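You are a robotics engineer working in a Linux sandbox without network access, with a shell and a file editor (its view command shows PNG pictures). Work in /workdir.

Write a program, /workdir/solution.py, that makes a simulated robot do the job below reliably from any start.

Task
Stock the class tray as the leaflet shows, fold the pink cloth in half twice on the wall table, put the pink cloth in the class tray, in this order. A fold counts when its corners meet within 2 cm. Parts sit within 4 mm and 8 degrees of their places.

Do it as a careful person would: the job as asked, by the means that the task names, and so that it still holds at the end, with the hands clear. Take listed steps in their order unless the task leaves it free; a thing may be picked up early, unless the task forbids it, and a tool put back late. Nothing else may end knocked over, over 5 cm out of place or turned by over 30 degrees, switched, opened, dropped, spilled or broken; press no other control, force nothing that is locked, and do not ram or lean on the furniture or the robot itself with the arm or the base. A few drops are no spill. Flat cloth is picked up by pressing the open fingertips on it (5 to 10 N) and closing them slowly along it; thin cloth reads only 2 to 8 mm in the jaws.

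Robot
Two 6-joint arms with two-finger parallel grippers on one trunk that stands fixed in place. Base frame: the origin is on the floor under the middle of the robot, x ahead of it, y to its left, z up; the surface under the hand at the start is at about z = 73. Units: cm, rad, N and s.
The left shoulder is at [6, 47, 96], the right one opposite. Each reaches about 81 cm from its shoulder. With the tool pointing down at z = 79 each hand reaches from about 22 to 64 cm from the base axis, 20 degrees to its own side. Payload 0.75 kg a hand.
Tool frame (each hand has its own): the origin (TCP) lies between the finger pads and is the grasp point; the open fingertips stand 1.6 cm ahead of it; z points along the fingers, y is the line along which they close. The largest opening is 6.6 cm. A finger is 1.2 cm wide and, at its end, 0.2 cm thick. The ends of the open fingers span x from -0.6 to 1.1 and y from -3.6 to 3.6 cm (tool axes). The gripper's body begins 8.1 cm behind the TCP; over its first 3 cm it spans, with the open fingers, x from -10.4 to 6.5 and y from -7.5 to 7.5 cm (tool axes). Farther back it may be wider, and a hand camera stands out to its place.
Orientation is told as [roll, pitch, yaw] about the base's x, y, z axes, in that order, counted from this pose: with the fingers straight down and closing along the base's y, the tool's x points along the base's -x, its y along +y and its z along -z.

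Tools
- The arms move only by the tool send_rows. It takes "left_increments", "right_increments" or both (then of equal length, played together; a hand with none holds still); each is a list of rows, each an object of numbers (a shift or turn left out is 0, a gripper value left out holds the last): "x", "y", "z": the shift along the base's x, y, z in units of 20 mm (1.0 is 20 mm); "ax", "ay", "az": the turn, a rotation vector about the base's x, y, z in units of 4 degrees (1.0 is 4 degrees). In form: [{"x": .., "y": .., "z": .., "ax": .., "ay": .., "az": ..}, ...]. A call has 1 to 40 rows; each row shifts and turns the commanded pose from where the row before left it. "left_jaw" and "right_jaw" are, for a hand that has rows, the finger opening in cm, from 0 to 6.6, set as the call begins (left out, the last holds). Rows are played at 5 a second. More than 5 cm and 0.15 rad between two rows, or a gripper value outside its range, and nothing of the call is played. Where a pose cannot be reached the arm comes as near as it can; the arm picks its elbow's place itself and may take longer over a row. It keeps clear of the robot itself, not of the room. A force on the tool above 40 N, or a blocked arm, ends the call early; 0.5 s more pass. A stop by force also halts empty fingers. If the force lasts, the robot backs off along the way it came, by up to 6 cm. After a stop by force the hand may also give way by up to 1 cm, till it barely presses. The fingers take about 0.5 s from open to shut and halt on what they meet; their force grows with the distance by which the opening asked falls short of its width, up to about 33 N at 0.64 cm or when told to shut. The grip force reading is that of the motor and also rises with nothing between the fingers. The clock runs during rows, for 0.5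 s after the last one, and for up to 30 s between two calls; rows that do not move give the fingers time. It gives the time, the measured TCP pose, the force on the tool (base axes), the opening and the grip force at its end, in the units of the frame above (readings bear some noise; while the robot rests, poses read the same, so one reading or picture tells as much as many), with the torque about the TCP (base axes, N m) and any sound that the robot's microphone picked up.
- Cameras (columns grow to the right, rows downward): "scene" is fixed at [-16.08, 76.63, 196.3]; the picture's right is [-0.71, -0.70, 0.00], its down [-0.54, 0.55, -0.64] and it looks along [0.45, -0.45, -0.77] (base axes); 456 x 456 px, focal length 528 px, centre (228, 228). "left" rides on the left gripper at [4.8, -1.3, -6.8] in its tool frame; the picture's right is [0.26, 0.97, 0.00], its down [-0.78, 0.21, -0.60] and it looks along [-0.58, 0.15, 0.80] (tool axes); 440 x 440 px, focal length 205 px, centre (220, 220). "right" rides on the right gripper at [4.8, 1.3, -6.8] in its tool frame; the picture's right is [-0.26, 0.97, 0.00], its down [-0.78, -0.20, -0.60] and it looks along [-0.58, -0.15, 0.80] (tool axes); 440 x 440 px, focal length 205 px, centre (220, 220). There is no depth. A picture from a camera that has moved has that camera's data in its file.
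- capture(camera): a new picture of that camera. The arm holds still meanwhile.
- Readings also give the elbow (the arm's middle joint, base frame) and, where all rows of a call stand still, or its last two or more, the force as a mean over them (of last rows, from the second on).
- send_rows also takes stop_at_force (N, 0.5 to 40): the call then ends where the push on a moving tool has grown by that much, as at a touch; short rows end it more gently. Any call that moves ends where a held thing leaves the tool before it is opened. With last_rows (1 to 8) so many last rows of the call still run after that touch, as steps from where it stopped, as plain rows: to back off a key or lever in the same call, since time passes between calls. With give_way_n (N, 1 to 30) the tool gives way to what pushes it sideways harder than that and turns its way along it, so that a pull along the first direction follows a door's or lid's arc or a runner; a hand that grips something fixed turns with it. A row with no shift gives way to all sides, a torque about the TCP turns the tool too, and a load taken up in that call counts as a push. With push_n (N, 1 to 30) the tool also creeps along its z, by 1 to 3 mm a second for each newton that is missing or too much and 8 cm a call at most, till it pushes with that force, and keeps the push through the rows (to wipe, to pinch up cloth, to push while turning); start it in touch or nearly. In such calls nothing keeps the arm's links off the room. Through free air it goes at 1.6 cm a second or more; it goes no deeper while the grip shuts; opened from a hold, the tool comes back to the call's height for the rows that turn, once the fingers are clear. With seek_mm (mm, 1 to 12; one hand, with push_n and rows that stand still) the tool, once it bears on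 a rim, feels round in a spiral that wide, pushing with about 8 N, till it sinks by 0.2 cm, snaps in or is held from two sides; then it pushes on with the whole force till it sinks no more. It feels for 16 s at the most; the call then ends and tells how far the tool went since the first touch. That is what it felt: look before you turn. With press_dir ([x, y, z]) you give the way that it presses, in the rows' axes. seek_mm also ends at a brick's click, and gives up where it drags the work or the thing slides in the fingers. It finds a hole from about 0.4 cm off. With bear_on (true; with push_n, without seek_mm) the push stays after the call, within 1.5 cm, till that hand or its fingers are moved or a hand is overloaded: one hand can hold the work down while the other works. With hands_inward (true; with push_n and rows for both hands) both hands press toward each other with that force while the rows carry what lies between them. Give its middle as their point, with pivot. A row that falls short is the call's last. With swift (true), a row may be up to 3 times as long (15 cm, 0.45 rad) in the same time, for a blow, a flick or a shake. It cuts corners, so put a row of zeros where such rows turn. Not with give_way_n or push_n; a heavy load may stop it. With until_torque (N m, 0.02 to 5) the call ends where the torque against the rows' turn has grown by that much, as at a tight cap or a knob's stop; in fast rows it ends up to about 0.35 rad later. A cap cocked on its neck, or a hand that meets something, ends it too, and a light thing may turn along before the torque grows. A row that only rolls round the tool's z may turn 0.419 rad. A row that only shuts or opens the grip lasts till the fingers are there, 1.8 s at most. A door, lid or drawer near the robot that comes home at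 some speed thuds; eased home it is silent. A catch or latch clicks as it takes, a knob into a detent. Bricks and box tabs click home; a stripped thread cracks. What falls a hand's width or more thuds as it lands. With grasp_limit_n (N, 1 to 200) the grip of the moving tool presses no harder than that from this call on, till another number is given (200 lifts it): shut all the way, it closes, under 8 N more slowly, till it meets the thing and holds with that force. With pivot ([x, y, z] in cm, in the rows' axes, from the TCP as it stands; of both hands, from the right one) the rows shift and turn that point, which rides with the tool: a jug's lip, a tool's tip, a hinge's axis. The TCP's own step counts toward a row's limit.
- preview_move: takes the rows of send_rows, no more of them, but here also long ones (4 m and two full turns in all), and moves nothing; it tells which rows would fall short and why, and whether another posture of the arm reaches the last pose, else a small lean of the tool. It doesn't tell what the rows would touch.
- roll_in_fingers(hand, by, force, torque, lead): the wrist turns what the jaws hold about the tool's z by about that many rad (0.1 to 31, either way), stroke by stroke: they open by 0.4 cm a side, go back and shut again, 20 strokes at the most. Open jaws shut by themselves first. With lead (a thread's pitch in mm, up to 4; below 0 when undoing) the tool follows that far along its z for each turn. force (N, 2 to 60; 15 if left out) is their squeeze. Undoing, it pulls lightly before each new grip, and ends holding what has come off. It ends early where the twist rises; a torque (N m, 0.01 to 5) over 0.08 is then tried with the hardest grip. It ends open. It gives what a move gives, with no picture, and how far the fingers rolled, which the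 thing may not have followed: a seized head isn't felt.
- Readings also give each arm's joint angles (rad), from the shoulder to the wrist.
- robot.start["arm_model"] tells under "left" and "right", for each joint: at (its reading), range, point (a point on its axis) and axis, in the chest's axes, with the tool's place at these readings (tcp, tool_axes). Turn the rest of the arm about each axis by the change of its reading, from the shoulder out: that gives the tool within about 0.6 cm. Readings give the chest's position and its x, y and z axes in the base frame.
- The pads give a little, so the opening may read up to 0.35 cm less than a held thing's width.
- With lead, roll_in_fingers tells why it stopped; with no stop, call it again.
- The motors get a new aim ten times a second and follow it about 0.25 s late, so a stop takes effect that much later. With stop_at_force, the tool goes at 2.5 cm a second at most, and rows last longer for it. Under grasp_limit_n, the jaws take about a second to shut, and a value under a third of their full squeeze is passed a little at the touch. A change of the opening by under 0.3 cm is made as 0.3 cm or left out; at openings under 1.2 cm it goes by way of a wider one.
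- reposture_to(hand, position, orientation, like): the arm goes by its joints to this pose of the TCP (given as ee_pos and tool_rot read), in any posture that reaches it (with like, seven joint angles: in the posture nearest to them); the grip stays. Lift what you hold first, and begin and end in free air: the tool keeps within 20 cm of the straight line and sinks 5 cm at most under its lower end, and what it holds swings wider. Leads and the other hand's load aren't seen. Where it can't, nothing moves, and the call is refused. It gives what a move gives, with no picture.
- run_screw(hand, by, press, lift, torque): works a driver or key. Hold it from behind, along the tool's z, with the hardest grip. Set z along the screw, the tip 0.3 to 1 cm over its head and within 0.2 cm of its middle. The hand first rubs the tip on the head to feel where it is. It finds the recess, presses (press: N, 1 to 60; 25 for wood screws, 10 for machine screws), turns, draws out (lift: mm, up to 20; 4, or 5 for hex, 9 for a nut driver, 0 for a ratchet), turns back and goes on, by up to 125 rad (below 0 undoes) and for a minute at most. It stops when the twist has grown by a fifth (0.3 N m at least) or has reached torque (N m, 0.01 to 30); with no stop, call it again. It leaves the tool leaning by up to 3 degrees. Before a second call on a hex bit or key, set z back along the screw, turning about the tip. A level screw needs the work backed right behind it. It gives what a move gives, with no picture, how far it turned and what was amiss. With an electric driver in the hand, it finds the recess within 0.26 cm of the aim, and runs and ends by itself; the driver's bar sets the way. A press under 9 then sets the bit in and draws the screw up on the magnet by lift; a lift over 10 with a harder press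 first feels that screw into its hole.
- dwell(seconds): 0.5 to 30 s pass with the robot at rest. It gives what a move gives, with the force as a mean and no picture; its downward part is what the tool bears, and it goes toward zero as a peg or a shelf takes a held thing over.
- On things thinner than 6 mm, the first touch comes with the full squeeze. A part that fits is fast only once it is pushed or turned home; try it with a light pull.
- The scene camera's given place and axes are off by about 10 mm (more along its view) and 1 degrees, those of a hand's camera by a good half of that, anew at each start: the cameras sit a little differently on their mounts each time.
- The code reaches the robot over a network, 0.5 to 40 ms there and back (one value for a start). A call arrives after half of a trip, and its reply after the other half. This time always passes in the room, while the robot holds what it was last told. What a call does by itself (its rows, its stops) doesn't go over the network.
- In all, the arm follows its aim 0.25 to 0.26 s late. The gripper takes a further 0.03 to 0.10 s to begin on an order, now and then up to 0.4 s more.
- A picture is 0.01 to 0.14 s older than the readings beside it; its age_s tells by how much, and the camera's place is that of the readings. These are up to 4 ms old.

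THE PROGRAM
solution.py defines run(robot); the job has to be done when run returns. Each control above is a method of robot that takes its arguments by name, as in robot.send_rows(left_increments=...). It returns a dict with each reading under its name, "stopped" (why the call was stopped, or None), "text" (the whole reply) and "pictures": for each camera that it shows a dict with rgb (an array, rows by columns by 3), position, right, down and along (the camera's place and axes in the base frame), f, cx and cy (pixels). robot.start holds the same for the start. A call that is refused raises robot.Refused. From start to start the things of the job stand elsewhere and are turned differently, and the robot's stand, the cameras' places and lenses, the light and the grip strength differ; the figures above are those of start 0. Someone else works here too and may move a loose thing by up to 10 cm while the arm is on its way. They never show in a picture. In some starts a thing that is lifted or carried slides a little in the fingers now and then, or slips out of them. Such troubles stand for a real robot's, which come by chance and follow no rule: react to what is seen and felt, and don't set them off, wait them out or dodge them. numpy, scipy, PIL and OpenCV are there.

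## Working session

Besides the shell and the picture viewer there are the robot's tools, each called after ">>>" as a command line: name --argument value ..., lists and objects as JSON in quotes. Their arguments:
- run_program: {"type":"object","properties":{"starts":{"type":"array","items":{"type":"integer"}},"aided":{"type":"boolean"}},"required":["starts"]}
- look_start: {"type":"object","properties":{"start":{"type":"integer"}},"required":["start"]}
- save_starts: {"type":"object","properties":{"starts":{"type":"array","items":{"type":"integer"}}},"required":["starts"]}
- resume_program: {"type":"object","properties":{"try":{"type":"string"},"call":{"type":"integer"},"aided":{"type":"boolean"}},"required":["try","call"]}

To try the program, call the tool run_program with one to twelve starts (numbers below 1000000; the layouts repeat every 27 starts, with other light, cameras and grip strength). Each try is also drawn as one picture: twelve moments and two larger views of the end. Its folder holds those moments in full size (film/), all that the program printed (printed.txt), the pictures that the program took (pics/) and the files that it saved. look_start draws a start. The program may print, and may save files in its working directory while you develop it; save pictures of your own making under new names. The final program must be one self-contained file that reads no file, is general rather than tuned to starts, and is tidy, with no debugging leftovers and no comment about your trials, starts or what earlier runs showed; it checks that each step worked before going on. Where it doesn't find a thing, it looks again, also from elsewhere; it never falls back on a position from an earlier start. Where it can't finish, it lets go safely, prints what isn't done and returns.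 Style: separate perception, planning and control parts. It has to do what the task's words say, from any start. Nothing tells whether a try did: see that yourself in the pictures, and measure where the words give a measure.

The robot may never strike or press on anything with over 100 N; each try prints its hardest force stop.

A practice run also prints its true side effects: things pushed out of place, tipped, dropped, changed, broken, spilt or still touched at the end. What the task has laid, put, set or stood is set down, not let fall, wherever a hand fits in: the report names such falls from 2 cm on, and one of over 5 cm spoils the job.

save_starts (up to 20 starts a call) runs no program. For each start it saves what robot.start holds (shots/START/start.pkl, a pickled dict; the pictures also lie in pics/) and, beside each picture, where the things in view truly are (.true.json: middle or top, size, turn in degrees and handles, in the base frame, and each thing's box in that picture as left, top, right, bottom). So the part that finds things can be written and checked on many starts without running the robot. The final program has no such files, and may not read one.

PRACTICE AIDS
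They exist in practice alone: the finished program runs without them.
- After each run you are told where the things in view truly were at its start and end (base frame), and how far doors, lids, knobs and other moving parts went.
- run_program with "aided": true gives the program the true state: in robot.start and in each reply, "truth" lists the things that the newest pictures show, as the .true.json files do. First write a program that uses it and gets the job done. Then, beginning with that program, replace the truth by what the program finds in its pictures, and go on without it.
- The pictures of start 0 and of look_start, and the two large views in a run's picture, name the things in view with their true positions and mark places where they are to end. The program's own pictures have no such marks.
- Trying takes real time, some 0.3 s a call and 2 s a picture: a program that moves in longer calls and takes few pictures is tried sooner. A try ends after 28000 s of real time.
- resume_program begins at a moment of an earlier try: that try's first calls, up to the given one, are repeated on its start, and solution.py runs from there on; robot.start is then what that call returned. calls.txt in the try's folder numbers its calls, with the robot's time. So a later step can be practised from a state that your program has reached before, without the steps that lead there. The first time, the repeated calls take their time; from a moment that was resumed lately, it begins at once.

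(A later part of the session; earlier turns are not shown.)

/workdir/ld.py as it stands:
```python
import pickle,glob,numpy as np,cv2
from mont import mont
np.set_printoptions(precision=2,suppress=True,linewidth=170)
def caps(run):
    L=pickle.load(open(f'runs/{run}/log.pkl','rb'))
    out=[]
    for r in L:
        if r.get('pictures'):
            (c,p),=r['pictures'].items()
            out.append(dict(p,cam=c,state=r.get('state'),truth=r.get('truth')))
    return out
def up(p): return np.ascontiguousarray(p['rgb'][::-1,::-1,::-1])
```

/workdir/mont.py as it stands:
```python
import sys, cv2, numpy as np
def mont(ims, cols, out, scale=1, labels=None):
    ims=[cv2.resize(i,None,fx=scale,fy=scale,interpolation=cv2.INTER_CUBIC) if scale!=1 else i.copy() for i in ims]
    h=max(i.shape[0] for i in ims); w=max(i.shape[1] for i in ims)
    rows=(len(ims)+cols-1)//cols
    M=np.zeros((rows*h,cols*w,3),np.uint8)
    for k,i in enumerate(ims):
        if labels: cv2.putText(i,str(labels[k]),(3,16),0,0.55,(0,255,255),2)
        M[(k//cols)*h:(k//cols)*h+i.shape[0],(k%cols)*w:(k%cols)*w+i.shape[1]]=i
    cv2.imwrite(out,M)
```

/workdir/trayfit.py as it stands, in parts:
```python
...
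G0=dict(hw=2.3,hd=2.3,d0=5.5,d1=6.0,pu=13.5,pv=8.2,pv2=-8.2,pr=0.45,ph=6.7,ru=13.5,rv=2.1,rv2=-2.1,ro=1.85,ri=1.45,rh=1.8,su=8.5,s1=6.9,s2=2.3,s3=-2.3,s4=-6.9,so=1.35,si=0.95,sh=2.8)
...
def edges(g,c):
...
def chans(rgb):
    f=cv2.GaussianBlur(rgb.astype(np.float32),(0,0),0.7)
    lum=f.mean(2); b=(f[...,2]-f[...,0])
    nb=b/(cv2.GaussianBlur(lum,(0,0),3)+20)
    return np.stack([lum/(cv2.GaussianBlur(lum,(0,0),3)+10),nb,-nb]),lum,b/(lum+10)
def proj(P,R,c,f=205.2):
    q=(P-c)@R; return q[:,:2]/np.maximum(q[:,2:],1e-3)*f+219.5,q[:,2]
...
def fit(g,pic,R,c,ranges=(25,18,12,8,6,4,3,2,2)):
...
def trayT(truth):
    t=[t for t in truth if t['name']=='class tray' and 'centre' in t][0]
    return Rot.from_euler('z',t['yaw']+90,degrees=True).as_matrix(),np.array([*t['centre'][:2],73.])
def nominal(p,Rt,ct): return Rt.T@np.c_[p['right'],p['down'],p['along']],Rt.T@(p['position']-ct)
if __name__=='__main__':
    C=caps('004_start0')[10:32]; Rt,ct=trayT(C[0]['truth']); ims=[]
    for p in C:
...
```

View /workdir/v/b.png

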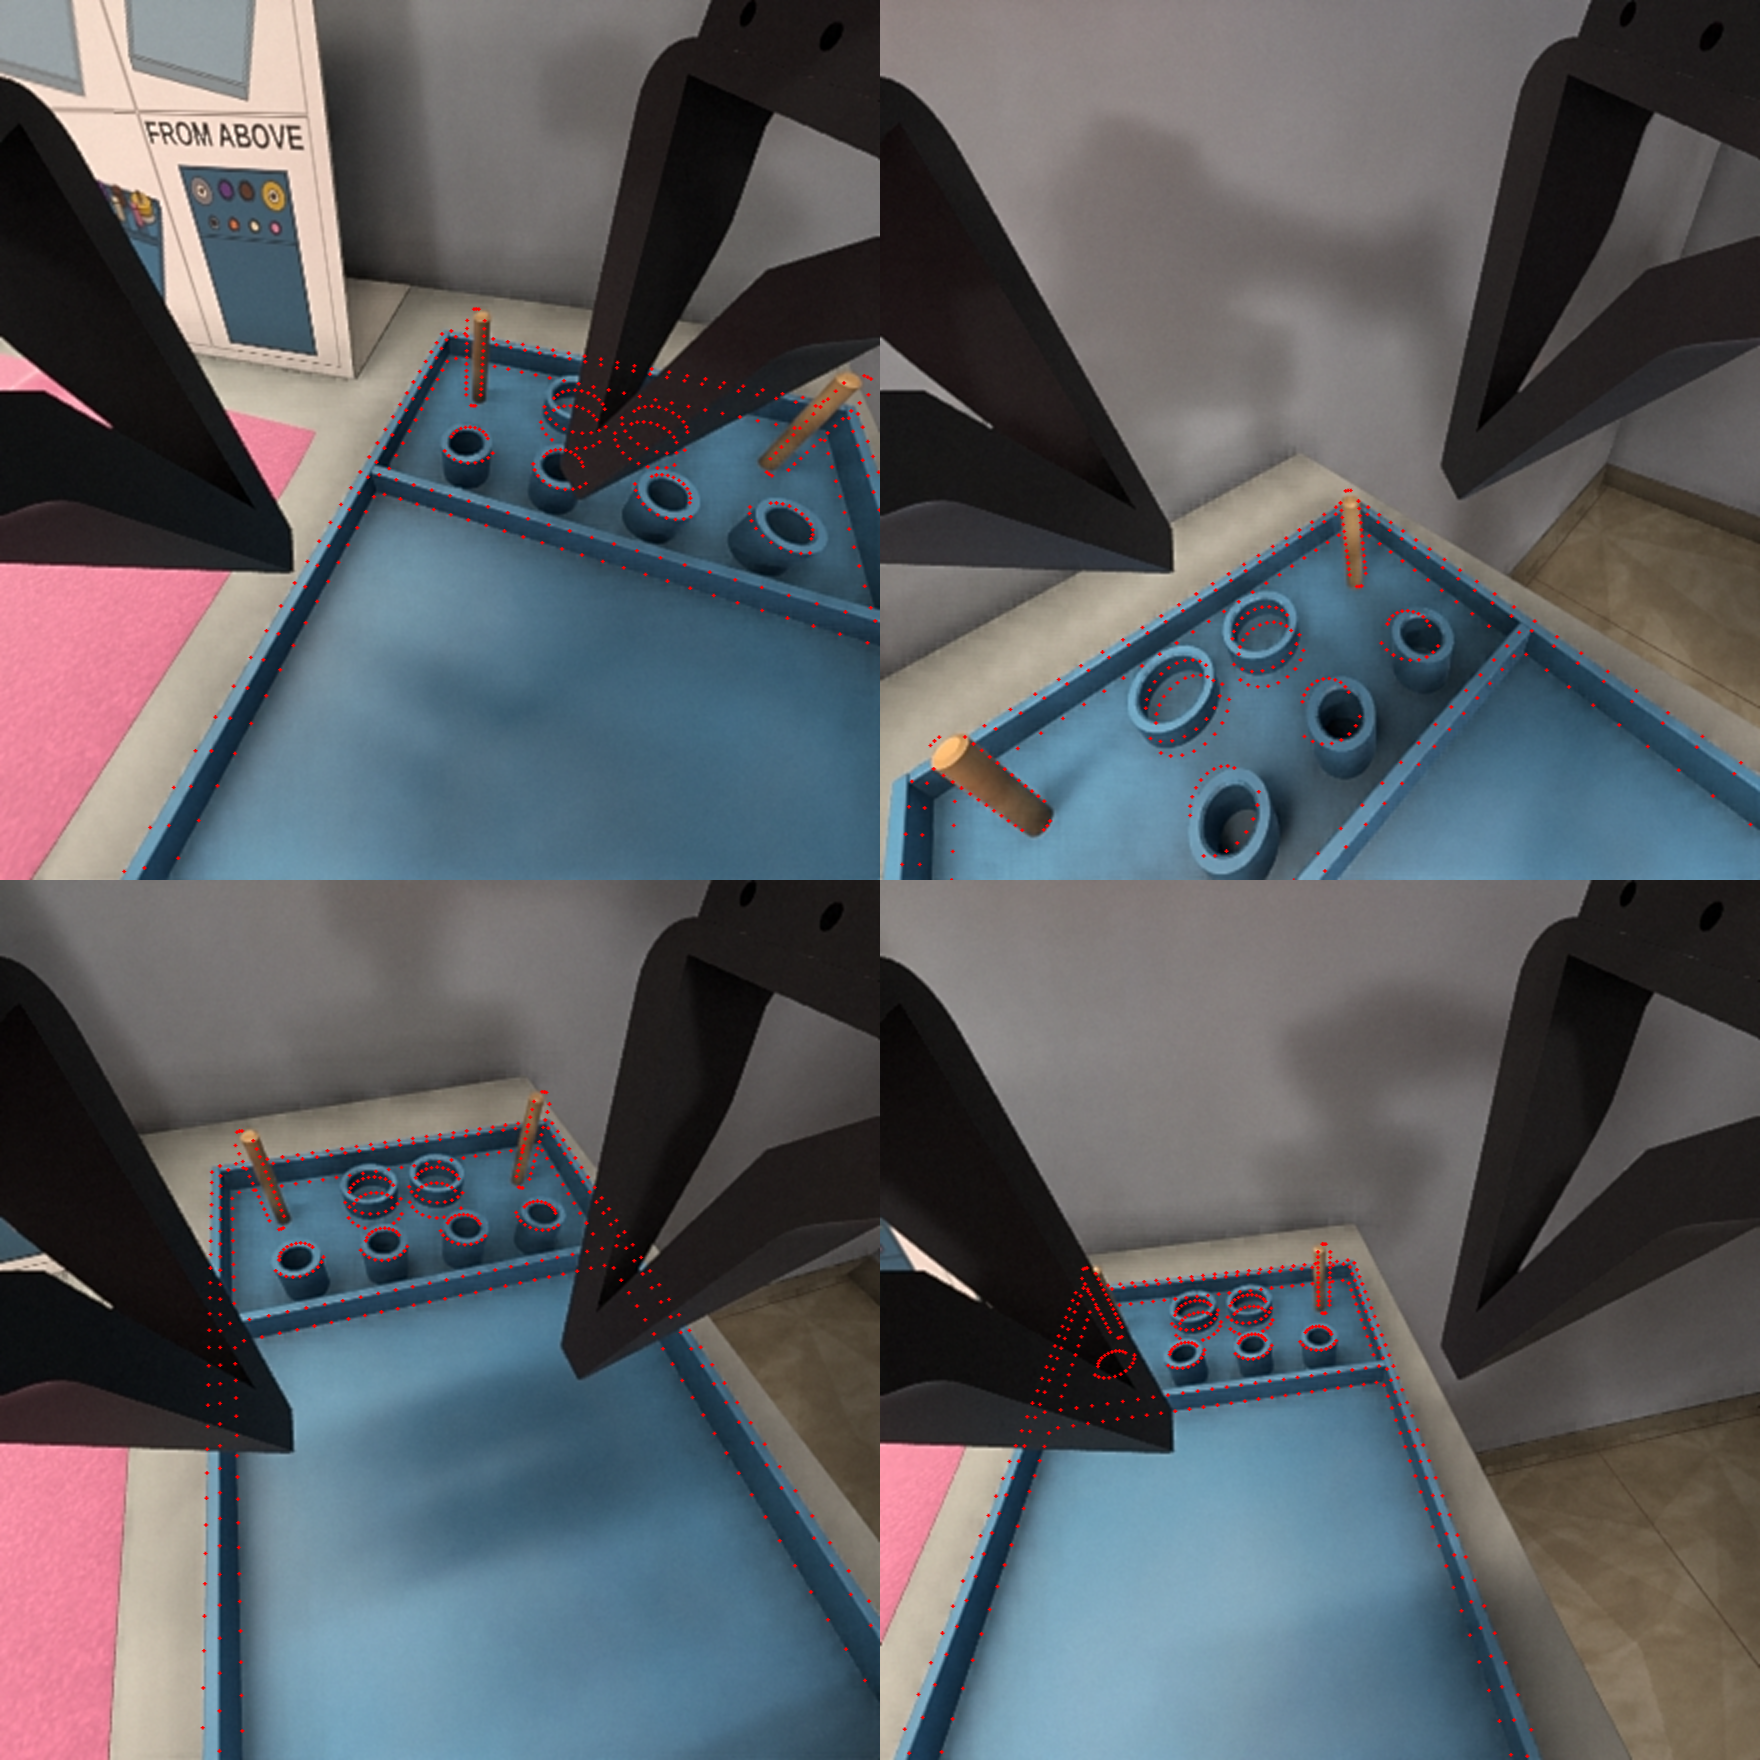

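```bash
cd /workdir; cat > ba.py <<'E'
from trayfit import *
from scipy.sparse import lil_matrix
D=[]
for run in('004_start0','004_start1','004_start3','004_start6'):
    C=caps(run)[10:32]; Rt,ct=trayT(C[0]['truth']); E=[]
    for p in C:
        R,c=nominal(p,Rt,ct); R1,c1,M,q=fit(G0,p,R,c); E.append(np.r_[Rot.from_matrix(R1@R.T).as_rotvec(),c1-c])
    e=np.median(E,0)
    for p in C:
        R,c=nominal(p,Rt,ct); D.append(dict(run=run,p=p,Rt=Rt,ct=ct,Rn=R,cn=c,R=Rot.from_rotvec(e[:3]).as_matrix()@R,c=c+e[3:]))
g=dict(G0,hw=2.0,hd=2.0,pv=8.0,pv2=-8.0,ru=13.7,rh=1.9,su=8.3); keys=list(g)
for it,rng in enumerate((6,5,4,3,3,2,2)):
    H=np.zeros((len(keys),)*2); B=np.zeros(len(keys))
    for d in D:
        d['R'],d['c'],(i,m,n,w),d['q']=fit(g,d['p'],d['R'],d['c'],(rng,rng))
        R,c=d['R'],d['c']
        def res(gg,x): return ((proj(edges(gg,c)[0][i],Rot.from_rotvec(x[:3]).as_matrix()@R,c+x[3:])[0]-m)*n).sum(1)
        r=res(g,np.zeros(6)); w=w/np.sqrt(1+(r/max(.4,rng/3))**2)
        Jp=np.array([(res(g,e*1e-4)-r)/1e-4 for e in np.eye(6)]).T*w[:,None]
        Jg=np.array([(res(dict(g,**{k:g[k]+1e-4}),np.zeros(6))-r)/1e-4 for k in keys]).T*w[:,None]
        Q=np.eye(len(r))-Jp@np.linalg.pinv(Jp); Jg=Q@Jg
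        H+=Jg.T@Jg; B+=Jg.T@(Q@(r*w))
    dx=-np.linalg.solve(H+1e-3*np.eye(len(keys)),B)
    g={k:g[k]+x for k,x in zip(keys,dx)}
    print({k:round(float(v),2) for k,v in g.items()},np.mean([d['q'][0] for d in D]))
for d in D: d['p']={k:v for k,v in d['p'].items()}
pickle.dump((g,D),open('v/ba.pkl','wb'))
for d in D:
    Rt=d['Rt']; print(d['run'][-2:],np.degrees(Rt@Rot.from_matrix(d['R']@d['Rn'].T).as_rotvec()),Rt@(d['c']-d['cn']),round(d['q'][0],2),d['q'][1],np.array(d['p']['state']['right_joint angles']))
E
time python3 ba.py
```

```text
{'hw': 2.13, 'hd': 2.2, 'd0': 5.46, 'd1': 6.03, 'pu': 13.56, 'pv': 7.87, 'pv2': -7.82, 'pr': 0.42, 'ph': 6.48, 'ru': 13.96, 'rv': 2.19, 'rv2': -2.17, 'ro': 1.65, 'ri': 1.42, 'rh': 1.8, 'su': 8.2, 's1': 6.91, 's2': 2.31, 's3': -2.3, 's4': -6.9, 'so': 1.22, 'si': 0.81, 'sh': 2.9} 0.5756195750585437
{'hw': 2.14, 'hd': 2.22, 'd0': 5.46, 'd1': 6.03, 'pu': 13.56, 'pv': 7.86, 'pv2': -7.82, 'pr': 0.42, 'ph': 6.49, 'ru': 14.04, 'rv': 2.2, 'rv2': -2.19, 'ro': 1.69, 'ri': 1.38, 'rh': 1.8, 'su': 8.21, 's1': 6.91, 's2': 2.3, 's3': -2.3, 's4': -6.91, 'so': 1.22, 'si': 0.82, 'sh': 2.89} 0.9244295551464884
{'hw': 2.14, 'hd': 2.22, 'd0': 5.46, 'd1': 6.03, 'pu': 13.56, 'pv': 7.86, 'pv2': -7.82, 'pr': 0.42, 'ph': 6.49, 'ru': 14.05, 'rv': 2.21, 'rv2': -2.2, 'ro': 1.7, 'ri': 1.37, 'rh': 1.8, 'su': 8.21, 's1': 6.91, 's2': 2.3, 's3': -2.3, 's4': -6.91, 'so': 1.22, 'si': 0.82, 'sh': 2.89} 0.9321937686283754
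{'hw': 2.14, 'hd': 2.22, 'd0': 5.46, 'd1': 6.03, 'pu': 13.56, 'pv': 7.86, 'pv2': -7.82, 'pr': 0.42, 'ph': 6.49, 'ru': 14.05, 'rv': 2.21, 'rv2': -2.2, 'ro': 1.7, 'ri': 1.37, 'rh': 1.8, 'su': 8.21, 's1': 6.91, 's2': 2.3, 's3': -2.3, 's4': -6.91, 'so': 1.22, 'si': 0.82, 'sh': 2.89} 0.9329918900386182
{'hw': 2.14, 'hd': 2.22, 'd0': 5.46, 'd1': 6.03, 'pu': 13.56, 'pv': 7.86, 'pv2': -7.82, 'pr': 0.42, 'ph': 6.49, 'ru': 14.05, 'rv': 2.21, 'rv2': -2.2, 'ro': 1.7, 'ri': 1.37, 'rh': 1.8, 'su': 8.21, 's1': 6.91, 's2': 2.3, 's3': -2.3, 's4': -6.91, 'so': 1.22, 'si': 0.82, 'sh': 2.89} 0.9321996376385454
{'hw': 2.14, 'hd': 2.22, 'd0': 5.46, 'd1': 6.03, 'pu': 13.56, 'pv': 7.86, 'pv2': -7.82, 'pr': 0.41, 'ph': 6.49, 'ru': 14.05, 'rv': 2.21, 'rv2': -2.2, 'ro': 1.7, 'ri': 1.37, 'rh': 1.8, 'su': 8.21, 's1': 6.91, 's2': 2.3, 's3': -2.3, 's4': -6.9, 'so': 1.22, 'si': 0.82, 'sh': 2.89} 0.9315632600468841
{'hw': 2.14, 'hd': 2.22, 'd0': 5.45, 'd1': 6.03, 'pu': 13.56, 'pv': 7.86, 'pv2': -7.82, 'pr': 0.41, 'ph': 6.49, 'ru': 14.05, 'rv': 2.21, 'rv2': -2.2, 'ro': 1.7, 'ri': 1.37, 'rh': 1.8, 'su': 8.21, 's1': 6.91, 's2': 2.3, 's3': -2.3, 's4': -6.9, 'so': 1.22, 'si': 0.82, 'sh': 2.89} 0.9302346040682251
t0 [ 0.17  0.97 -1.93] [0.37 0.05 0.25] 0.97 321 [ 0.42  0.69  0.    1.23  0.04  1.16 -0.18]
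t0 [ 0.69  1.11 -2.12] [ 0.3  -0.19  0.28] 0.91 352 [ 0.37  0.67  0.    1.22 -0.36  1.01  0.97]
t0 [ 0.08  1.16 -1.89] [ 0.52 -0.1   0.23] 0.97 449 [0.41 0.64 0.   1.32 0.04 1.26 0.43]
t0 [ 0.34  1.14 -2.18] [0.42 0.02 0.28] 0.97 388 [ 0.34  0.27  0.    1.75 -0.1   0.98  0.32]
t0 [ 0.21  0.97 -2.21] [0.22 0.16 0.26] 0.97 385 [ 0.18  0.38  0.    1.62  0.12  0.87 -0.53]
t0 [ 0.54  1.13 -2.31] [ 0.43 -0.1   0.34] 0.93 346 [ 0.53  0.25  0.    1.92 -0.36  0.83  1.02]
t0 [ 0.21  1.04 -2.13] [0.28 0.02 0.26] 0.97 403 [ 0.26  0.46  0.    1.4  -0.03  1.06  0.04]
t0 [-0.09  0.94 -1.98] [0.47 0.13 0.27] 0.97 374 [ 0.46  0.46  0.    1.46  0.02  1.26 -0.13]
t0 [ 0.55  1.21 -1.94] [0.26 0.11 0.28] 0.96 419 [ 0.16  0.09  0.    2.04  0.36  0.59 -0.61]
t0 [ 0.56  1.26 -2.08] [0.21 0.09 0.34] 0.98 367 [ 0.16  0.13  0.    2.02  0.21  0.53 -0.24]
t0 [ 0.03  0.89 -1.92] [0.43 0.08 0.21] 0.98 423 [ 0.4   0.42  0.    1.44  0.01  1.33 -0.24]
t0 [ 0.57  1.17 -2.01] [ 0.33 -0.16  0.3 ] 0.95 332 [ 0.35  0.72  0.    1.06 -0.27  1.13  0.7 ]
t0 [ 0.71  1.2  -2.05] [ 0.36 -0.29  0.27] 0.9 378 [ 0.46  0.71  0.    1.14 -0.3   1.01  0.95]
t0 [ 0.45  1.13 -1.9 ] [ 0.39 -0.24  0.21] 0.98 328 [ 0.2   0.73  0.    0.92 -0.06  1.38  0.63]
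t0 [ 0.29  1.22 -1.98] [ 0.39 -0.23  0.26] 0.93 340 [ 0.23  0.73  0.    1.08 -0.02  1.31  0.79]
t0 [ 0.38  1.22 -2.16] [0.38 0.03 0.29] 0.96 382 [ 0.43  0.25  0.    1.96 -0.02  0.62  0.12]
t0 [ 0.49  1.24 -1.76] [ 0.32 -0.21  0.25] 0.98 354 [ 0.35  0.73  0.    0.95 -0.1   1.24  0.63]
t0 [ 0.37  1.08 -2.19] [ 0.29 -0.05  0.26] 0.94 332 [ 0.24  0.54  0.    1.51 -0.1   0.79  0.33]
t0 [ 0.46  1.18 -1.85] [ 0.39 -0.2   0.3 ] 0.98 424 [ 0.42  0.58  0.    1.22 -0.08  1.18  0.59]
t0 [ 0.19  1.34 -2.22] [ 0.49 -0.    0.33] 0.94 356 [ 0.31  0.33  0.    1.83 -0.03  0.94  0.43]
t0 [ 0.08  1.08 -1.86] [ 0.4  -0.14  0.22] 0.91 351 [0.3  0.81 0.   1.04 0.01 1.29 0.41]
t0 [ 0.26  1.32 -2.02] [ 0.46 -0.04  0.27] 0.95 353 [0.39 0.58 0.   1.47 0.03 0.9  0.15]
t1 [-1.61 -1.16  5.64] [ 0.21 -0.27 -0.36] 0.99 318 [ 0.37  0.87  0.    0.89  0.04  1.32 -0.23]
t1 [-2.44 -2.44  8.26] [-0.09 -0.8  -0.64] 0.26 328 [ 0.32  0.85  0.    0.88 -0.31  1.15  0.86]
t1 [-1.15 -1.2   6.02] [ 0.3  -0.63 -0.78] 0.95 420 [0.36 0.81 0.   1.03 0.03 1.4  0.38]
t1 [-2.25 -0.03  6.09] [ 0.64 -0.33 -0.63] 0.97 428 [ 0.28  0.41  0.    1.54 -0.09  1.04  0.25]
t1 [-2.89 -1.15  5.59] [ 0.73 -0.06 -0.41] 0.98 386 [ 0.14  0.53  0.    1.37  0.13  0.97 -0.56]
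t1 [-2.56 -0.05  6.79] [ 0.41 -0.75 -0.44] 0.96 385 [ 0.45  0.36  0.    1.76 -0.33  0.86  0.9 ]
t1 [-2.86 -1.15  5.36] [ 0.16 -0.19 -0.67] 0.98 404 [ 0.22  0.62  0.    1.11 -0.01  1.19 -0.01]
t1 [-1.   -1.08  6.11] [ 0.72 -0.32 -0.64] 0.97 365 [ 0.4   0.6   0.    1.25  0.02  1.35 -0.2 ]
t1 [-3.63 -1.22  6.22] [ 0.98 -0.03 -0.46] 0.98 433 [ 0.11  0.23  0.    1.85  0.36  0.66 -0.65]
t1 [-3.54 -1.35  5.75] [ 0.74 -0.37 -0.43] 0.97 389 [ 0.12  0.27  0.    1.83  0.23  0.59 -0.28]
t1 [-1.   -0.93  5.94] [ 0.65 -0.25 -0.75] 0.98 405 [ 0.34  0.58  0.    1.18  0.01  1.44 -0.29]
t1 [-2.79 -0.88  6.56] [ 0.84 -0.43 -0.39] 0.95 382 [ 0.35  0.37  0.    1.78  0.04  0.69 -0.  ]
t1 [-3.18 -0.72  6.22] [ 0.17 -0.4  -0.52] 0.96 359 [ 0.19  0.66  0.    1.25 -0.07  0.9   0.24]
t1 [-2.39 -1.    5.98] [ 0.24 -0.87 -0.78] 0.96 419 [ 0.37  0.77  0.    0.88 -0.07  1.32  0.52]
t1 [-1.73 -0.52  6.26] [ 0.49 -0.41 -0.51] 0.94 364 [ 0.25  0.46  0.    1.62 -0.02  1.01  0.36]
t1 [-2.66 -1.18  5.89] [ 0.24 -0.55 -0.6 ] 0.97 378 [0.33 0.67 0.   1.24 0.04 1.   0.09]
t1 [-1.61 -1.04  5.91] [ 1.01 -0.   -0.57] 0.95 321 [ 0.27  0.52  0.    1.56  0.07  0.98 -0.52]
t1 [-2.17 -0.9   6.41] [ 0.13 -0.52 -0.69] 0.96 389 [ 0.33  0.83  0.    0.84 -0.04  1.35  0.24]
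t1 [-2.75 -0.51  6.25] [ 0.36 -0.61 -0.51] 0.98 425 [ 0.51  0.46  0.    1.49 -0.21  0.95  0.75]
t1 [-3.94 -0.45  5.72] [ 0.5  -0.27 -0.19] 0.8 377 [ 0.35  0.47  0.    1.79 -0.45  0.32  0.78]
t1 [-1.91 -1.31  6.33] [ 0.29 -0.64 -0.74] 0.91 376 [ 0.37  0.67  0.    1.32 -0.04  1.03  0.38]
t1 [-3.13 -0.07  5.98] [ 0.74 -0.4  -0.39] 0.97 380 [ 0.31  0.27  0.    1.89 -0.24  0.6   0.47]
t3 [-0.14  1.52 -0.02] [ 0.43 -0.16  0.13] 0.95 329 [ 0.41  0.62  0.    1.37  0.04  1.1  -0.21]
t3 [ 0.03  1.96 -0.51] [ 0.32 -0.34  0.07] 0.91 340 [ 0.35  0.6   0.    1.34 -0.36  0.96  0.98]
t3 [0.06 1.77 0.02] [ 0.48 -0.3   0.12] 0.94 457 [0.38 0.57 0.   1.44 0.03 1.22 0.4 ]
t3 [-0.05  1.9  -0.28] [ 0.46 -0.2   0.13] 0.97 390 [ 0.31  0.21  0.    1.84 -0.1   0.94  0.3 ]
t3 [-0.02  1.47 -0.28] [ 0.44 -0.    0.11] 0.96 387 [ 0.15  0.32  0.    1.71  0.13  0.83 -0.57]
t3 [-0.17  1.85 -0.58] [ 0.41 -0.51  0.13] 0.93 349 [ 0.52  0.19  0.    2.01 -0.38  0.79  1.02]
t3 [-0.1   1.69 -0.12] [ 0.43 -0.15  0.14] 0.96 405 [ 0.23  0.39  0.    1.51 -0.02  1.02  0.01]
t3 [-0.15  1.56 -0.05] [ 0.54 -0.19  0.12] 0.97 383 [ 0.44  0.38  0.    1.6   0.02  1.2  -0.15]
t3 [ 0.21  1.37 -0.13] [ 0.48 -0.03  0.08] 0.97 431 [ 0.11  0.04  0.    2.1   0.41  0.6  -0.7 ]
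t3 [ 0.11  1.65 -0.31] [ 0.42 -0.08  0.19] 0.97 367 [ 0.12  0.09  0.    2.1   0.26  0.51 -0.33]
t3 [-0.03  1.54  0.09] [ 0.53 -0.17  0.13] 0.96 437 [ 0.38  0.36  0.    1.54  0.01  1.29 -0.26]
t3 [-0.03  2.08 -0.32] [ 0.38 -0.29  0.09] 0.94 330 [ 0.33  0.64  0.    1.21 -0.28  1.07  0.7 ]
t3 [ 0.01  1.97 -0.28] [ 0.33 -0.45  0.03] 0.9 381 [ 0.44  0.64  0.    1.27 -0.32  0.95  0.96]
t3 [0.3  1.98 0.04] [ 0.45 -0.21  0.11] 0.96 328 [ 0.18  0.64  0.    1.09 -0.06  1.31  0.61]
t3 [0.45 1.92 0.11] [ 0.39 -0.33  0.19] 0.96 321 [ 0.2   0.64  0.    1.24 -0.02  1.24  0.76]
t3 [-0.17  1.72 -0.32] [ 0.48 -0.34  0.11] 0.93 400 [0.4  0.2  0.   2.04 0.   0.59 0.08]
t3 [0.07 2.05 0.06] [ 0.44 -0.29  0.08] 0.97 364 [ 0.33  0.64  0.    1.11 -0.1   1.16  0.61]
t3 [-0.02  1.88 -0.42] [ 0.4  -0.21  0.13] 0.9 357 [ 0.21  0.5   0.    1.58 -0.09  0.76  0.3 ]
t3 [0.08 1.92 0.06] [ 0.44 -0.39  0.11] 0.94 432 [ 0.4   0.52  0.    1.34 -0.09  1.12  0.58]
t3 [ 0.26  2.07 -0.3 ] [ 0.54 -0.3   0.21] 0.93 344 [ 0.28  0.29  0.    1.91 -0.03  0.9   0.4 ]
t3 [-0.18  1.57 -0.08] [ 0.45 -0.11  0.09] 0.91 301 [ 0.29  0.72  0.    0.97  0.05  1.17 -0.34]
t3 [0.13 1.74 0.19] [ 0.45 -0.25  0.16] 0.87 367 [0.28 0.73 0.   1.17 0.01 1.23 0.38]
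t6 [ 0.51  1.47 -0.29] [ 0.76 -0.09 -0.58] 0.89 152 [ 0.32  0.65  0.    1.31  0.04  1.12 -0.29]
t6 [-0.03  1.68 -1.21] [ 1.65 -1.07 -1.64] 0.99 120 [ 0.27  0.64  0.    1.29 -0.34  0.95  0.88]
t6 [ 0.89  0.86 -0.56] [ 0.38 -0.38 -0.74] 0.79 291 [0.3  0.6  0.   1.4  0.02 1.23 0.32]
t6 [ 0.82  0.86 -0.66] [ 0.47 -0.26 -0.69] 0.97 315 [ 0.21  0.24  0.    1.8  -0.08  0.94  0.18]
t6 [ 1.07  0.72 -0.54] [ 0.57  0.01 -0.65] 0.95 147 [ 0.06  0.38  0.    1.62  0.16  0.87 -0.67]
t6 [ 0.32  0.85 -0.93] [ 0.48 -0.54 -0.68] 0.84 400 [ 0.4   0.2   0.    2.   -0.35  0.76  0.89]
t6 [ 1.27  0.84 -0.45] [ 0.57 -0.37 -0.73] 0.93 167 [ 0.15  0.44  0.    1.43  0.    1.05 -0.09]
t6 [ 0.91  0.9  -0.48] [ 0.43 -0.18 -0.74] 0.93 383 [ 0.35  0.41  0.    1.56  0.02  1.22 -0.25]
t6 [ 1.1   0.41 -0.25] [ 0.7   0.13 -0.63] 0.93 289 [-0.    0.1   0.    2.03  0.46  0.65 -0.84]
t6 [ 0.98  0.39 -0.38] [ 0.6  -0.09 -0.59] 0.94 188 [ 0.01  0.14  0.    2.02  0.34  0.55 -0.48]
t6 [ 1.08  0.76 -0.47] [ 0.4  -0.17 -0.81] 0.94 400 [ 0.29  0.39  0.    1.5   0.    1.31 -0.35]
t6 [ 0.42  1.25 -0.72] [ 1.34 -1.02 -1.6 ] 0.93 123 [ 0.25  0.69  0.    1.13 -0.26  1.08  0.61]
t6 [ 0.69  0.87 -0.5 ] [ 0.46 -0.8  -0.68] 0.89 142 [ 0.36  0.67  0.    1.22 -0.29  0.95  0.86]
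t6 [1.46 0.2  0.04] [ 0.55 -0.9  -1.57] 0.95 135 [ 0.11  0.71  0.    0.96 -0.05  1.35  0.53]
t6 [ 1.05  1.08 -0.38] [ 0.4  -0.52 -0.64] 0.89 151 [ 0.12  0.71  0.    1.14 -0.02  1.28  0.68]
t6 [ 0.59  0.77 -0.78] [ 0.63 -0.13 -0.71] 0.9 324 [ 0.29  0.22  0.    2.02  0.06  0.59 -0.08]
t6 [ 1.25  0.64 -0.01] [ 0.3  -0.78 -0.7 ] 0.99 154 [ 0.25  0.69  0.    1.02 -0.09  1.19  0.53]
t6 [ 1.97 -1.3   0.32] [ 0.21 -1.01 -1.43] 0.78 120 [ 0.12  0.55  0.    1.51 -0.05  0.78  0.18]
t6 [ 0.57  1.12 -0.42] [ 0.62 -0.4  -0.7 ] 0.95 205 [ 0.32  0.55  0.    1.29 -0.07  1.13  0.49]
t6 [ 0.92  0.79 -0.72] [ 0.41 -0.31 -0.71] 0.84 359 [ 0.18  0.33  0.    1.85 -0.01  0.92  0.29]
t6 [ 0.93  0.72 -0.17] [ 0.55 -0.19 -0.71] 0.95 132 [ 0.22  0.79  0.    0.86  0.07  1.22 -0.41]
t6 [ 1.07  0.94 -0.35] [ 0.45 -0.47 -0.69] 0.71 156 [0.2  0.79 0.   1.08 0.01 1.26 0.31]/workdir/trayfit.py:41: RuntimeWarning: invalid value encountered in sqrt
  e=d*g['pr']/D+q*s*np.sqrt(1-(g['pr']/D)**2)

real	0m59.465s
user	1m39.719s
sys	0m1.162s
```

```bash
cd /workdir; export OMP_NUM_THREADS=1 OPENBLAS_NUM_THREADS=1; cat > kin.py <<'E'
import numpy as np
from scipy.spatial.transform import Rotation as Rot
def rv(v): return Rot.from_rotvec(v).as_matrix()
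def lg(R): return Rot.from_matrix(R).as_rotvec()
def chain(h,q):
    s=1 if h=='right' else -1
    p=np.array([6,-47.*s,96]);R=np.eye(3);P=[];A=[]
    for ax,d,qi in zip(([0,0,s],[0,1,0],[0,1,0],[0,0,s],[0,1,0],[0,0,s]),([0,0,0],[5.955,0,30],[0,0,20],[0,0,10],[0,0,10.47],[0,0,9.5]),q):
        P.append(p);A.append(R@ax);R=R@rv(np.array(ax)*qi);p=p+R@d
    return p,R,np.array(P),np.array(A)
def q6(st,h): return np.array(st[h+'_joint angles'])[[0,1,3,4,5,6]]
def grav(h,q):
    p,R,P,A=chain(h,q)
    cs=[(P[1]*.3+P[2]*.7,.8,1),(P[2]*.4+P[3]*.6,.32,2),(P[3]*.3+P[4]*.7,.41,3),(P[4]+R[:,2]*4,.12,4),(P[5]+R@[-1.5,0,0],.6,5)]
    t=np.zeros(6)
    for c,m,k in cs:
        for j in range(k+1): t[j]+=A[j]@np.cross(c-P[j],[0,0,-9.81*m])/100
    return t
E
cat > em.py <<'E'
from trayfit import *
from kin import *
g,D=pickle.load(open('v/ba.pkl','rb'))
R0=np.diag([-1.,1,-1])
for d in D:
    ch,lum,b=chans(d['p']['rgb']); R,c,(i,m,n,w),q=fit(g,d['p'],d['R'],d['c'],(2,))
    P=edges(g,c)[0][i]
    res=lambda x:((proj(P,rv(x[:3])@R,c+x[3:])[0]-m)*n).sum(1)
    r=res(np.zeros(6)); w=w/np.sqrt(1+(r/.5)**2)
    J=np.array([(res(e*1e-4)-r)/1e-4 for e in np.eye(6)]).T*w[:,None]
    d['cov']=np.linalg.inv(J.T@J)*.8**2; d['R'],d['c'],d['q']=R,c,q; d['p']['rgb']=None
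for run in sorted({d['run'] for d in D}):
    L=pickle.load(open(f'runs/{run}/log.pkl','rb')); prev=None;cur=None;out=[]
    for r in L:
        if 'right_joint angles' in r: prev,cur=cur,r
        elif 'right' in r['pictures']: out.append((q6(prev,'right'),cur['cmd']['right']))
    for d,o in zip([d for d in D if d['run']==run],out[5:]): d['prev'],d['cmd']=o
pickle.dump((g,D),open('v/ba2.pkl','wb'))
E
python3 em.py; cat > em2.py <<'E'
from ld import *
from kin import *
from scipy.optimize import least_squares
g,D=pickle.load(open('v/ba2.pkl','rb'))
R0=np.diag([-1.,1,-1])
MR=np.array([[-0.2545,0.967,-0.001],[-0.7765,-0.2045,-0.596],[-0.5768,-0.1505,0.803]]).T; MR=Rot.from_matrix(MR).as_matrix(); MP=np.array([4.757,1.263,-6.765])
for mode in('off','off+sag','off+sag+bl','off+sag+bl+tool'):
  print(mode)
  for run in sorted({d['run'] for d in D}):
    V=[d for d in D if d['run']==run and d['q'][0]>.8 and d['q'][1]>250]
    for d in V:
        p=d['p']; Rc=np.c_[p['right'],p['down'],p['along']]; Rt=Rot.from_matrix(Rc@MR.T).as_matrix(); pt=p['position']-Rt@MP
        q=q6(p['state'],'right')
        s=least_squares(lambda q:np.r_[chain('right',q)[0]-pt,20*lg(chain('right',q)[1]@Rt.T)],q); d['qq']=s.x; d['tau']=grav('right',s.x); d['sg']=np.tanh((s.x-d['prev'])/.02)
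    def err(x,d):
        q=d['qq']+x[:6]+x[15:21]*d['tau']+x[21:27]*d['sg']
        p,R,_,_=chain('right',q); Rc=R@rv(x[6:9])@MR; c=p+R@(MP+x[9:12])
        Rt=rv([0,0,x[12]])@d['Rt']; ct=d['ct']+[x[13],x[14],0]
        return np.r_[lg(Rt.T@Rc@d['R'].T),Rt.T@(c-ct)-d['c']]
    W=[np.linalg.inv(np.linalg.cholesky(d['cov']+np.diag([.001**2]*3+[.02**2]*3))) for d in V]
    sig=np.r_[[.05]*6,[.012 if 'tool' not in mode else .1]*3,[.6]*3,.006,.04,.04,[.02 if 'sag' in mode else 1e-6]*6,[.01 if 'bl' in mode else 1e-6]*6]
    s=least_squares(lambda x:np.r_[np.concatenate([w@err(x,d) for w,d in zip(W,V)]),x/sig],np.zeros(27),x_scale=sig)
    x=s.x;E=np.array([err(x,d) for d in V])
    print(run[-2:],len(V),'rms',np.degrees(E[:,:3].std(0)),E[:,3:].std(0),'cost',round(s.cost),'off',np.degrees(x[:6]),'mount',np.degrees(x[6:9]),x[9:12],'\n      sag',np.degrees(x[15:21]),'bl',np.degrees(x[21:]))
print(np.array([d['tau'] for d in V]).mean(0))
E
python3 em2.py
```

```text
off
t0 22 rms [0.14 0.08 0.07] [0.04 0.05 0.03] cost 55 off [-0.3   0.27 -0.2   0.63  0.45  1.09] mount [0.3  0.48 0.07] [-0.31 -0.11 -0.31] 
      sag [ 0. -0.  0. -0.  0.  0.] bl [-0. -0. -0. -0. -0. -0.]
t1 20 rms [0.21 0.31 0.31] [0.19 0.17 0.1 ] cost 930 off [ 0.67  0.83 -0.67 -1.77  0.01 -4.68] mount [ 0.02 -0.46 -0.25] [-0.26 -0.28  0.24] 
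      sag [ 0. -0.  0. -0.  0.  0.] bl [-0. -0. -0. -0.  0. -0.]
t3 22 rms [0.13 0.08 0.1 ] [0.03 0.07 0.04] cost 104 off [-0.5   0.25 -0.12  0.9   0.97 -0.37] mount [ 0.37  0.56 -0.02] [-0.28 -0.07 -0.16] 
      sag [ 0. -0. -0. -0.  0.  0.] bl [-0. -0. -0. -0. -0. -0.]
t6 7 rms [0.07 0.08 0.05] [0.03 0.05 0.03] cost 28 off [-0.44  0.42 -0.45  1.06  0.85 -0.39] mount [-0.08 -0.21 -0.  ] [-0.23 -0.25  0.74] 
      sag [-0. -0. -0.  0.  0. -0.] bl [-0. -0.  0. -0. -0. -0.]
off+sag
t0 22 rms [0.14 0.08 0.07] [0.03 0.06 0.03] cost 46 off [-0.33  0.71 -0.74  0.67  0.47  1.11] mount [0.32 0.45 0.07] [-0.3  -0.1  -0.35] 
      sag [ 0.   -0.04  0.1  -0.13  0.1  -0.01] bl [-0. -0. -0. -0. -0. -0.]
t1 20 rms [0.2  0.28 0.3 ] [0.15 0.17 0.1 ] cost 741 off [ 0.59  2.16 -4.   -1.64 -0.27 -4.51] mount [ 0.1  -0.32 -0.24] [-0.37 -0.24  0.2 ] 
      sag [ 0.   -0.16  0.93 -0.49  0.41  0.32] bl [-0. -0.  0. -0.  0. -0.]
t3 22 rms [0.13 0.08 0.09] [0.04 0.08 0.03] cost 84 off [-0.53  0.95 -0.72  0.96  1.03 -0.36] mount [ 0.4   0.51 -0.02] [-0.24 -0.07 -0.23] 
      sag [-0.   -0.05  0.07 -0.43  0.12 -0.01] bl [-0. -0. -0. -0. -0. -0.]
t6 7 rms [0.05 0.08 0.05] [0.02 0.04 0.03] cost 19 off [-0.44  0.65 -0.85  1.12  0.78 -0.41] mount [-0.06 -0.17 -0.  ] [-0.26 -0.27  0.8 ] 
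      sag [ 0.   -0.05  0.12  0.3   0.71  0.04] bl [-0.  0.  0. -0. -0. -0.]
off+sag+bl
t0 22 rms [0.14 0.07 0.07] [0.03 0.05 0.03] cost 38 off [-0.32  0.58 -0.67  0.67  0.46  1.09] mount [0.32 0.51 0.07] [-0.3 -0.1 -0.3] 
      sag [ 0.   -0.03  0.08 -0.29  0.18 -0.09] bl [-0.01 -0.01 -0.01 -0.04 -0.01 -0.05]
t1 20 rms [0.18 0.25 0.27] [0.11 0.11 0.1 ] cost 516 off [ 0.51  1.52 -3.63 -1.43 -0.22 -4.71] mount [ 0.26 -0.19 -0.26] [-0.29 -0.19  0.34] 
      sag [ 0.   -0.09  0.79 -0.92  0.81  0.21] bl [-0.1  -0.15 -0.15 -0.16 -0.06 -0.27]
t3 22 rms [0.13 0.08 0.08] [0.04 0.07 0.03] cost 63 off [-0.52  0.87 -0.92  0.93  1.07 -0.35] mount [ 0.38  0.6  -0.02] [-0.23 -0.07 -0.18] 
      sag [ 0.   -0.05  0.1  -0.57  0.03 -0.06] bl [-0.03 -0.01 -0.01 -0.03 -0.05 -0.07]
t6 7 rms [0.06 0.07 0.05] [0.03 0.03 0.02] cost 10 off [-0.47  0.94 -0.99  1.11  0.83 -0.39] mount [-0.06 -0.17 -0.  ] [-0.26 -0.23  0.76] 
      sag [ 0.   -0.08  0.13  0.27  0.1  -0.05] bl [-0.06  0.06  0.05 -0.02 -0.04 -0.05]
off+sag+bl+tool
t0 22 rms [0.14 0.07 0.07] [0.03 0.05 0.03] cost 38 off [-0.32  0.57 -0.67  0.67  0.46  0.3 ] mount [0.32 0.52 0.86] [-0.32 -0.04 -0.3 ] 
      sag [ 0.   -0.03  0.08 -0.3   0.18 -0.09] bl [-0.01 -0.01 -0.01 -0.04 -0.01 -0.05]
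t1 20 rms [0.18 0.25 0.27] [0.11 0.11 0.1 ] cost 515 off [ 0.51  1.52 -3.63 -1.42 -0.22 -1.56] mount [ 0.25 -0.2  -3.41] [-0.24 -0.44  0.34] 
      sag [-0.   -0.09  0.79 -0.91  0.81  0.21] bl [-0.1  -0.15 -0.15 -0.16 -0.06 -0.27]
t3 22 rms [0.13 0.08 0.08] [0.04 0.07 0.03] cost 62 off [-0.52  0.86 -0.92  0.93  1.07 -0.11] mount [ 0.39  0.6  -0.26] [-0.23 -0.08 -0.17] 
      sag [-0.   -0.05  0.1  -0.58  0.03 -0.06] bl [-0.03 -0.01 -0.01 -0.03 -0.05 -0.07]
t6 7 rms [0.06 0.07 0.05] [0.03 0.03 0.02] cost 10 off [-0.47  0.95 -0.99  1.11  0.83 -0.33] mount [-0.06 -0.17 -0.07] [-0.26 -0.24  0.76] 
      sag [ 0.   -0.08  0.13  0.27  0.09 -0.05] bl [-0.06  0.06  0.05 -0.01 -0.04 -0.05]
[ 0.    5.95  3.26 -0.    0.16 -0.  ]
```

```bash
cd /workdir; export OMP_NUM_THREADS=1; cat > em3.py <<'E'
exec(open('em2.py').read().replace("('off','off+sag','off+sag+bl','off+sag+bl+tool')","('off+sag+bl',)").replace("sorted({d['run'] for d in D})","['004_start1']"))
for d,w in zip(V,W):
    def f(dq):
        y=x.copy();y[:6]=dq;y[15:]=0;return np.r_[w@err(y,d),(dq-x[:6])*3]
    s=least_squares(f,np.zeros(6))
    print(np.degrees(s.x),'|',d['qq'],'|',d['sg'].round(0),np.array(d['p']['state']['right_contact_force']),np.degrees(err(x,d)[:3]),err(x,d)[3:])
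E
python3 em3.py
```

```text
off+sag+bl
t1 20 rms [0.18 0.25 0.27] [0.11 0.11 0.1 ] cost 516 off [ 0.51  1.52 -3.63 -1.43 -0.22 -4.71] mount [ 0.26 -0.19 -0.26] [-0.29 -0.19  0.34] 
      sag [ 0.   -0.09  0.79 -0.92  0.81  0.21] bl [-0.1  -0.15 -0.15 -0.16 -0.06 -0.27]
[0.   7.52 3.51 0.01 0.19 0.  ]
[ 0.55 -0.15  0.31 -1.49 -0.26 -4.25] | [ 0.37  0.88  0.89  0.04  1.32 -0.23] | [-1.  1. -1.  1.  1. -1.] [-19.4  -6.4  -0.5] [-0.   -0.14  0.27] [ 0.21  0.11 -0.24]
[ 0.36  0.79 -0.88 -1.65 -0.46 -4.66] | [0.36 0.81 1.03 0.03 1.4  0.39] | [ 1. -1.  1.  1.  1. -1.] [18.8  6.6 -3.6] [-0.02  0.15 -0.18] [-0.01  0.07 -0.01]
[ 0.65  1.45 -1.64 -1.24  0.55 -4.55] | [ 0.28  0.41  1.55 -0.09  1.04  0.26] | [-1. -1.  1. -1. -1. -1.] [13.6  5.2 -0.9] [ 0.06 -0.36 -0.05] [-0.11 -0.07  0.01]
[ 0.76  0.76 -0.93 -1.89  0.15 -3.86] | [ 0.14  0.53  1.37  0.13  0.97 -0.56] | [-1.  1. -1.  1. -1. -1.] [-15.9  -1.   -2. ] [0.2  0.12 0.27] [-0.08 -0.09 -0.1 ]
[ 0.14  0.83 -0.86 -1.07 -0.42 -5.77] | [ 0.45  0.36  1.75 -0.33  0.86  0.91] | [ 1. -1.  1. -1. -1.  1.] [11.9  5.5 -3.7] [-0.23 -0.05 -0.4 ] [ 0.06  0.19 -0.03]
[ 0.9  -0.08  0.88 -1.97 -1.16 -3.67] | [ 0.22  0.62  1.11 -0.01  1.19 -0.  ] | [-1.  1. -1.  1.  1. -1.] [-16.   -2.7  -2.7] [0.1  0.45 0.36] [ 0.26 -0.18  0.08]
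[ 0.41  0.97 -1.21 -1.47 -0.06 -4.72] | [ 0.4   0.6   1.25  0.02  1.35 -0.19] | [ 1. -1.  1.  1.  1. -1.] [16.4  6.  -2.5] [-0.06 -0.07 -0.26] [-0.02 -0.01 -0.06]
[ 1.01  1.41 -1.73 -2.38  0.72 -3.84] | [ 0.11  0.23  1.85  0.37  0.66 -0.65] | [-1. -1.  1.  1. -1. -1.] [12.1  1.6 -1.5] [ 0.5  -0.29 -0.49] [-0.12 -0.18 -0.1 ]
[ 0.61  0.85 -0.97 -1.67  0.01 -4.36] | [ 0.12  0.27  1.83  0.23  0.6  -0.28] | [ 0.  1. -1. -1. -1.  1.] [-11.2  -1.4   0.7] [0.13 0.21 0.2 ] [-0.1  -0.06 -0.06]
[ 0.5   0.87 -0.77 -1.38 -0.35 -4.6 ] | [ 0.34  0.58  1.18  0.01  1.44 -0.29] | [ 1.  1. -1. -1.  1. -0.] [-16.   -5.9  -3.1] [ 0.13  0.06 -0.08] [-0.05 -0.06  0.12]
[ 0.34  1.18 -1.74 -1.3   1.   -5.22] | [0.35 0.37 1.78 0.03 0.69 0.  ] | [ 0. -1.  1.  1. -1.  1.] [11.9  4.7 -3.6] [ 0.03 -0.51  0.01] [-0.06  0.03 -0.17]
[ 0.61  0.24  0.07 -1.34 -0.55 -4.94] | [ 0.19  0.66  1.25 -0.07  0.9   0.25] | [-1.  1. -1. -1.  1.  1.] [-14.7  -3.5  -0.7] [-0.05  0.25 -0.01] [ 0.12  0.02 -0.03]
[ 0.1   0.37  0.13 -1.36 -0.95 -5.25] | [ 0.37  0.77  0.88 -0.07  1.32  0.53] | [ 1.  1. -1. -0.  1.  1.] [-20.   -7.4  -2.1] [-0.16  0.32 -0.03] [-0.1   0.27  0.14]
[ 0.69  1.04 -1.51 -1.52  0.4  -4.26] | [ 0.25  0.47  1.63 -0.02  1.01  0.36] | [-1. -1.  1.  1. -1. -1.] [14.2  2.7 -2.5] [-0.04 -0.21  0.17] [ 0.   -0.1  -0.14]
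[ 0.42  0.32 -0.08 -1.62 -0.19 -4.56] | [0.33 0.67 1.23 0.04 1.   0.09] | [ 1.  1. -1.  1. -0. -1.] [-15.7  -6.   -0.9] [ 0.08 -0.03 -0.14] [ 0.16  0.05 -0.01]
[ 0.65  1.35 -1.81 -1.57  0.4  -3.93] | [ 0.27  0.52  1.56  0.07  0.98 -0.51] | [-1. -1.  1.  1. -1. -1.] [14.3  3.9 -2.5] [ 0.06 -0.2   0.42] [-0.12 -0.09 -0.02]
[ 0.5   0.1   0.5  -1.4  -0.91 -5.21] | [ 0.32  0.83  0.84 -0.04  1.35  0.24] | [ 1.  1. -1. -1.  1.  1.] [-20.3  -6.8  -2.1] [ 0.05  0.2  -0.38] [ 0.13 -0.01  0.09]
[ 0.25  0.89 -1.01 -1.03  0.04 -5.39] | [ 0.51  0.46  1.49 -0.21  0.95  0.76] | [ 1. -1.  1. -1. -1.  1.] [14.9  8.2 -1.7] [-0.25 -0.07 -0.09] [-0.02  0.07 -0.12]
[ 0.34  0.51 -0.18 -1.44 -0.96 -4.86] | [ 0.37  0.67  1.31 -0.04  1.03  0.39] | [ 1.  1. -1.  1.  1. -1.] [-14.3  -6.4   0.3] [-0.25  0.27 -0.29] [0.05 0.07 0.17]
[ 0.43  1.3  -1.63 -0.62  0.61 -5.33] | [ 0.31  0.27  1.89 -0.24  0.6   0.48] | [-1. -1.  1. -1. -1.  1.] [11.5  4.1 -2.5] [-0.31 -0.38  0.38] [-0.1   0.01 -0.07]
```

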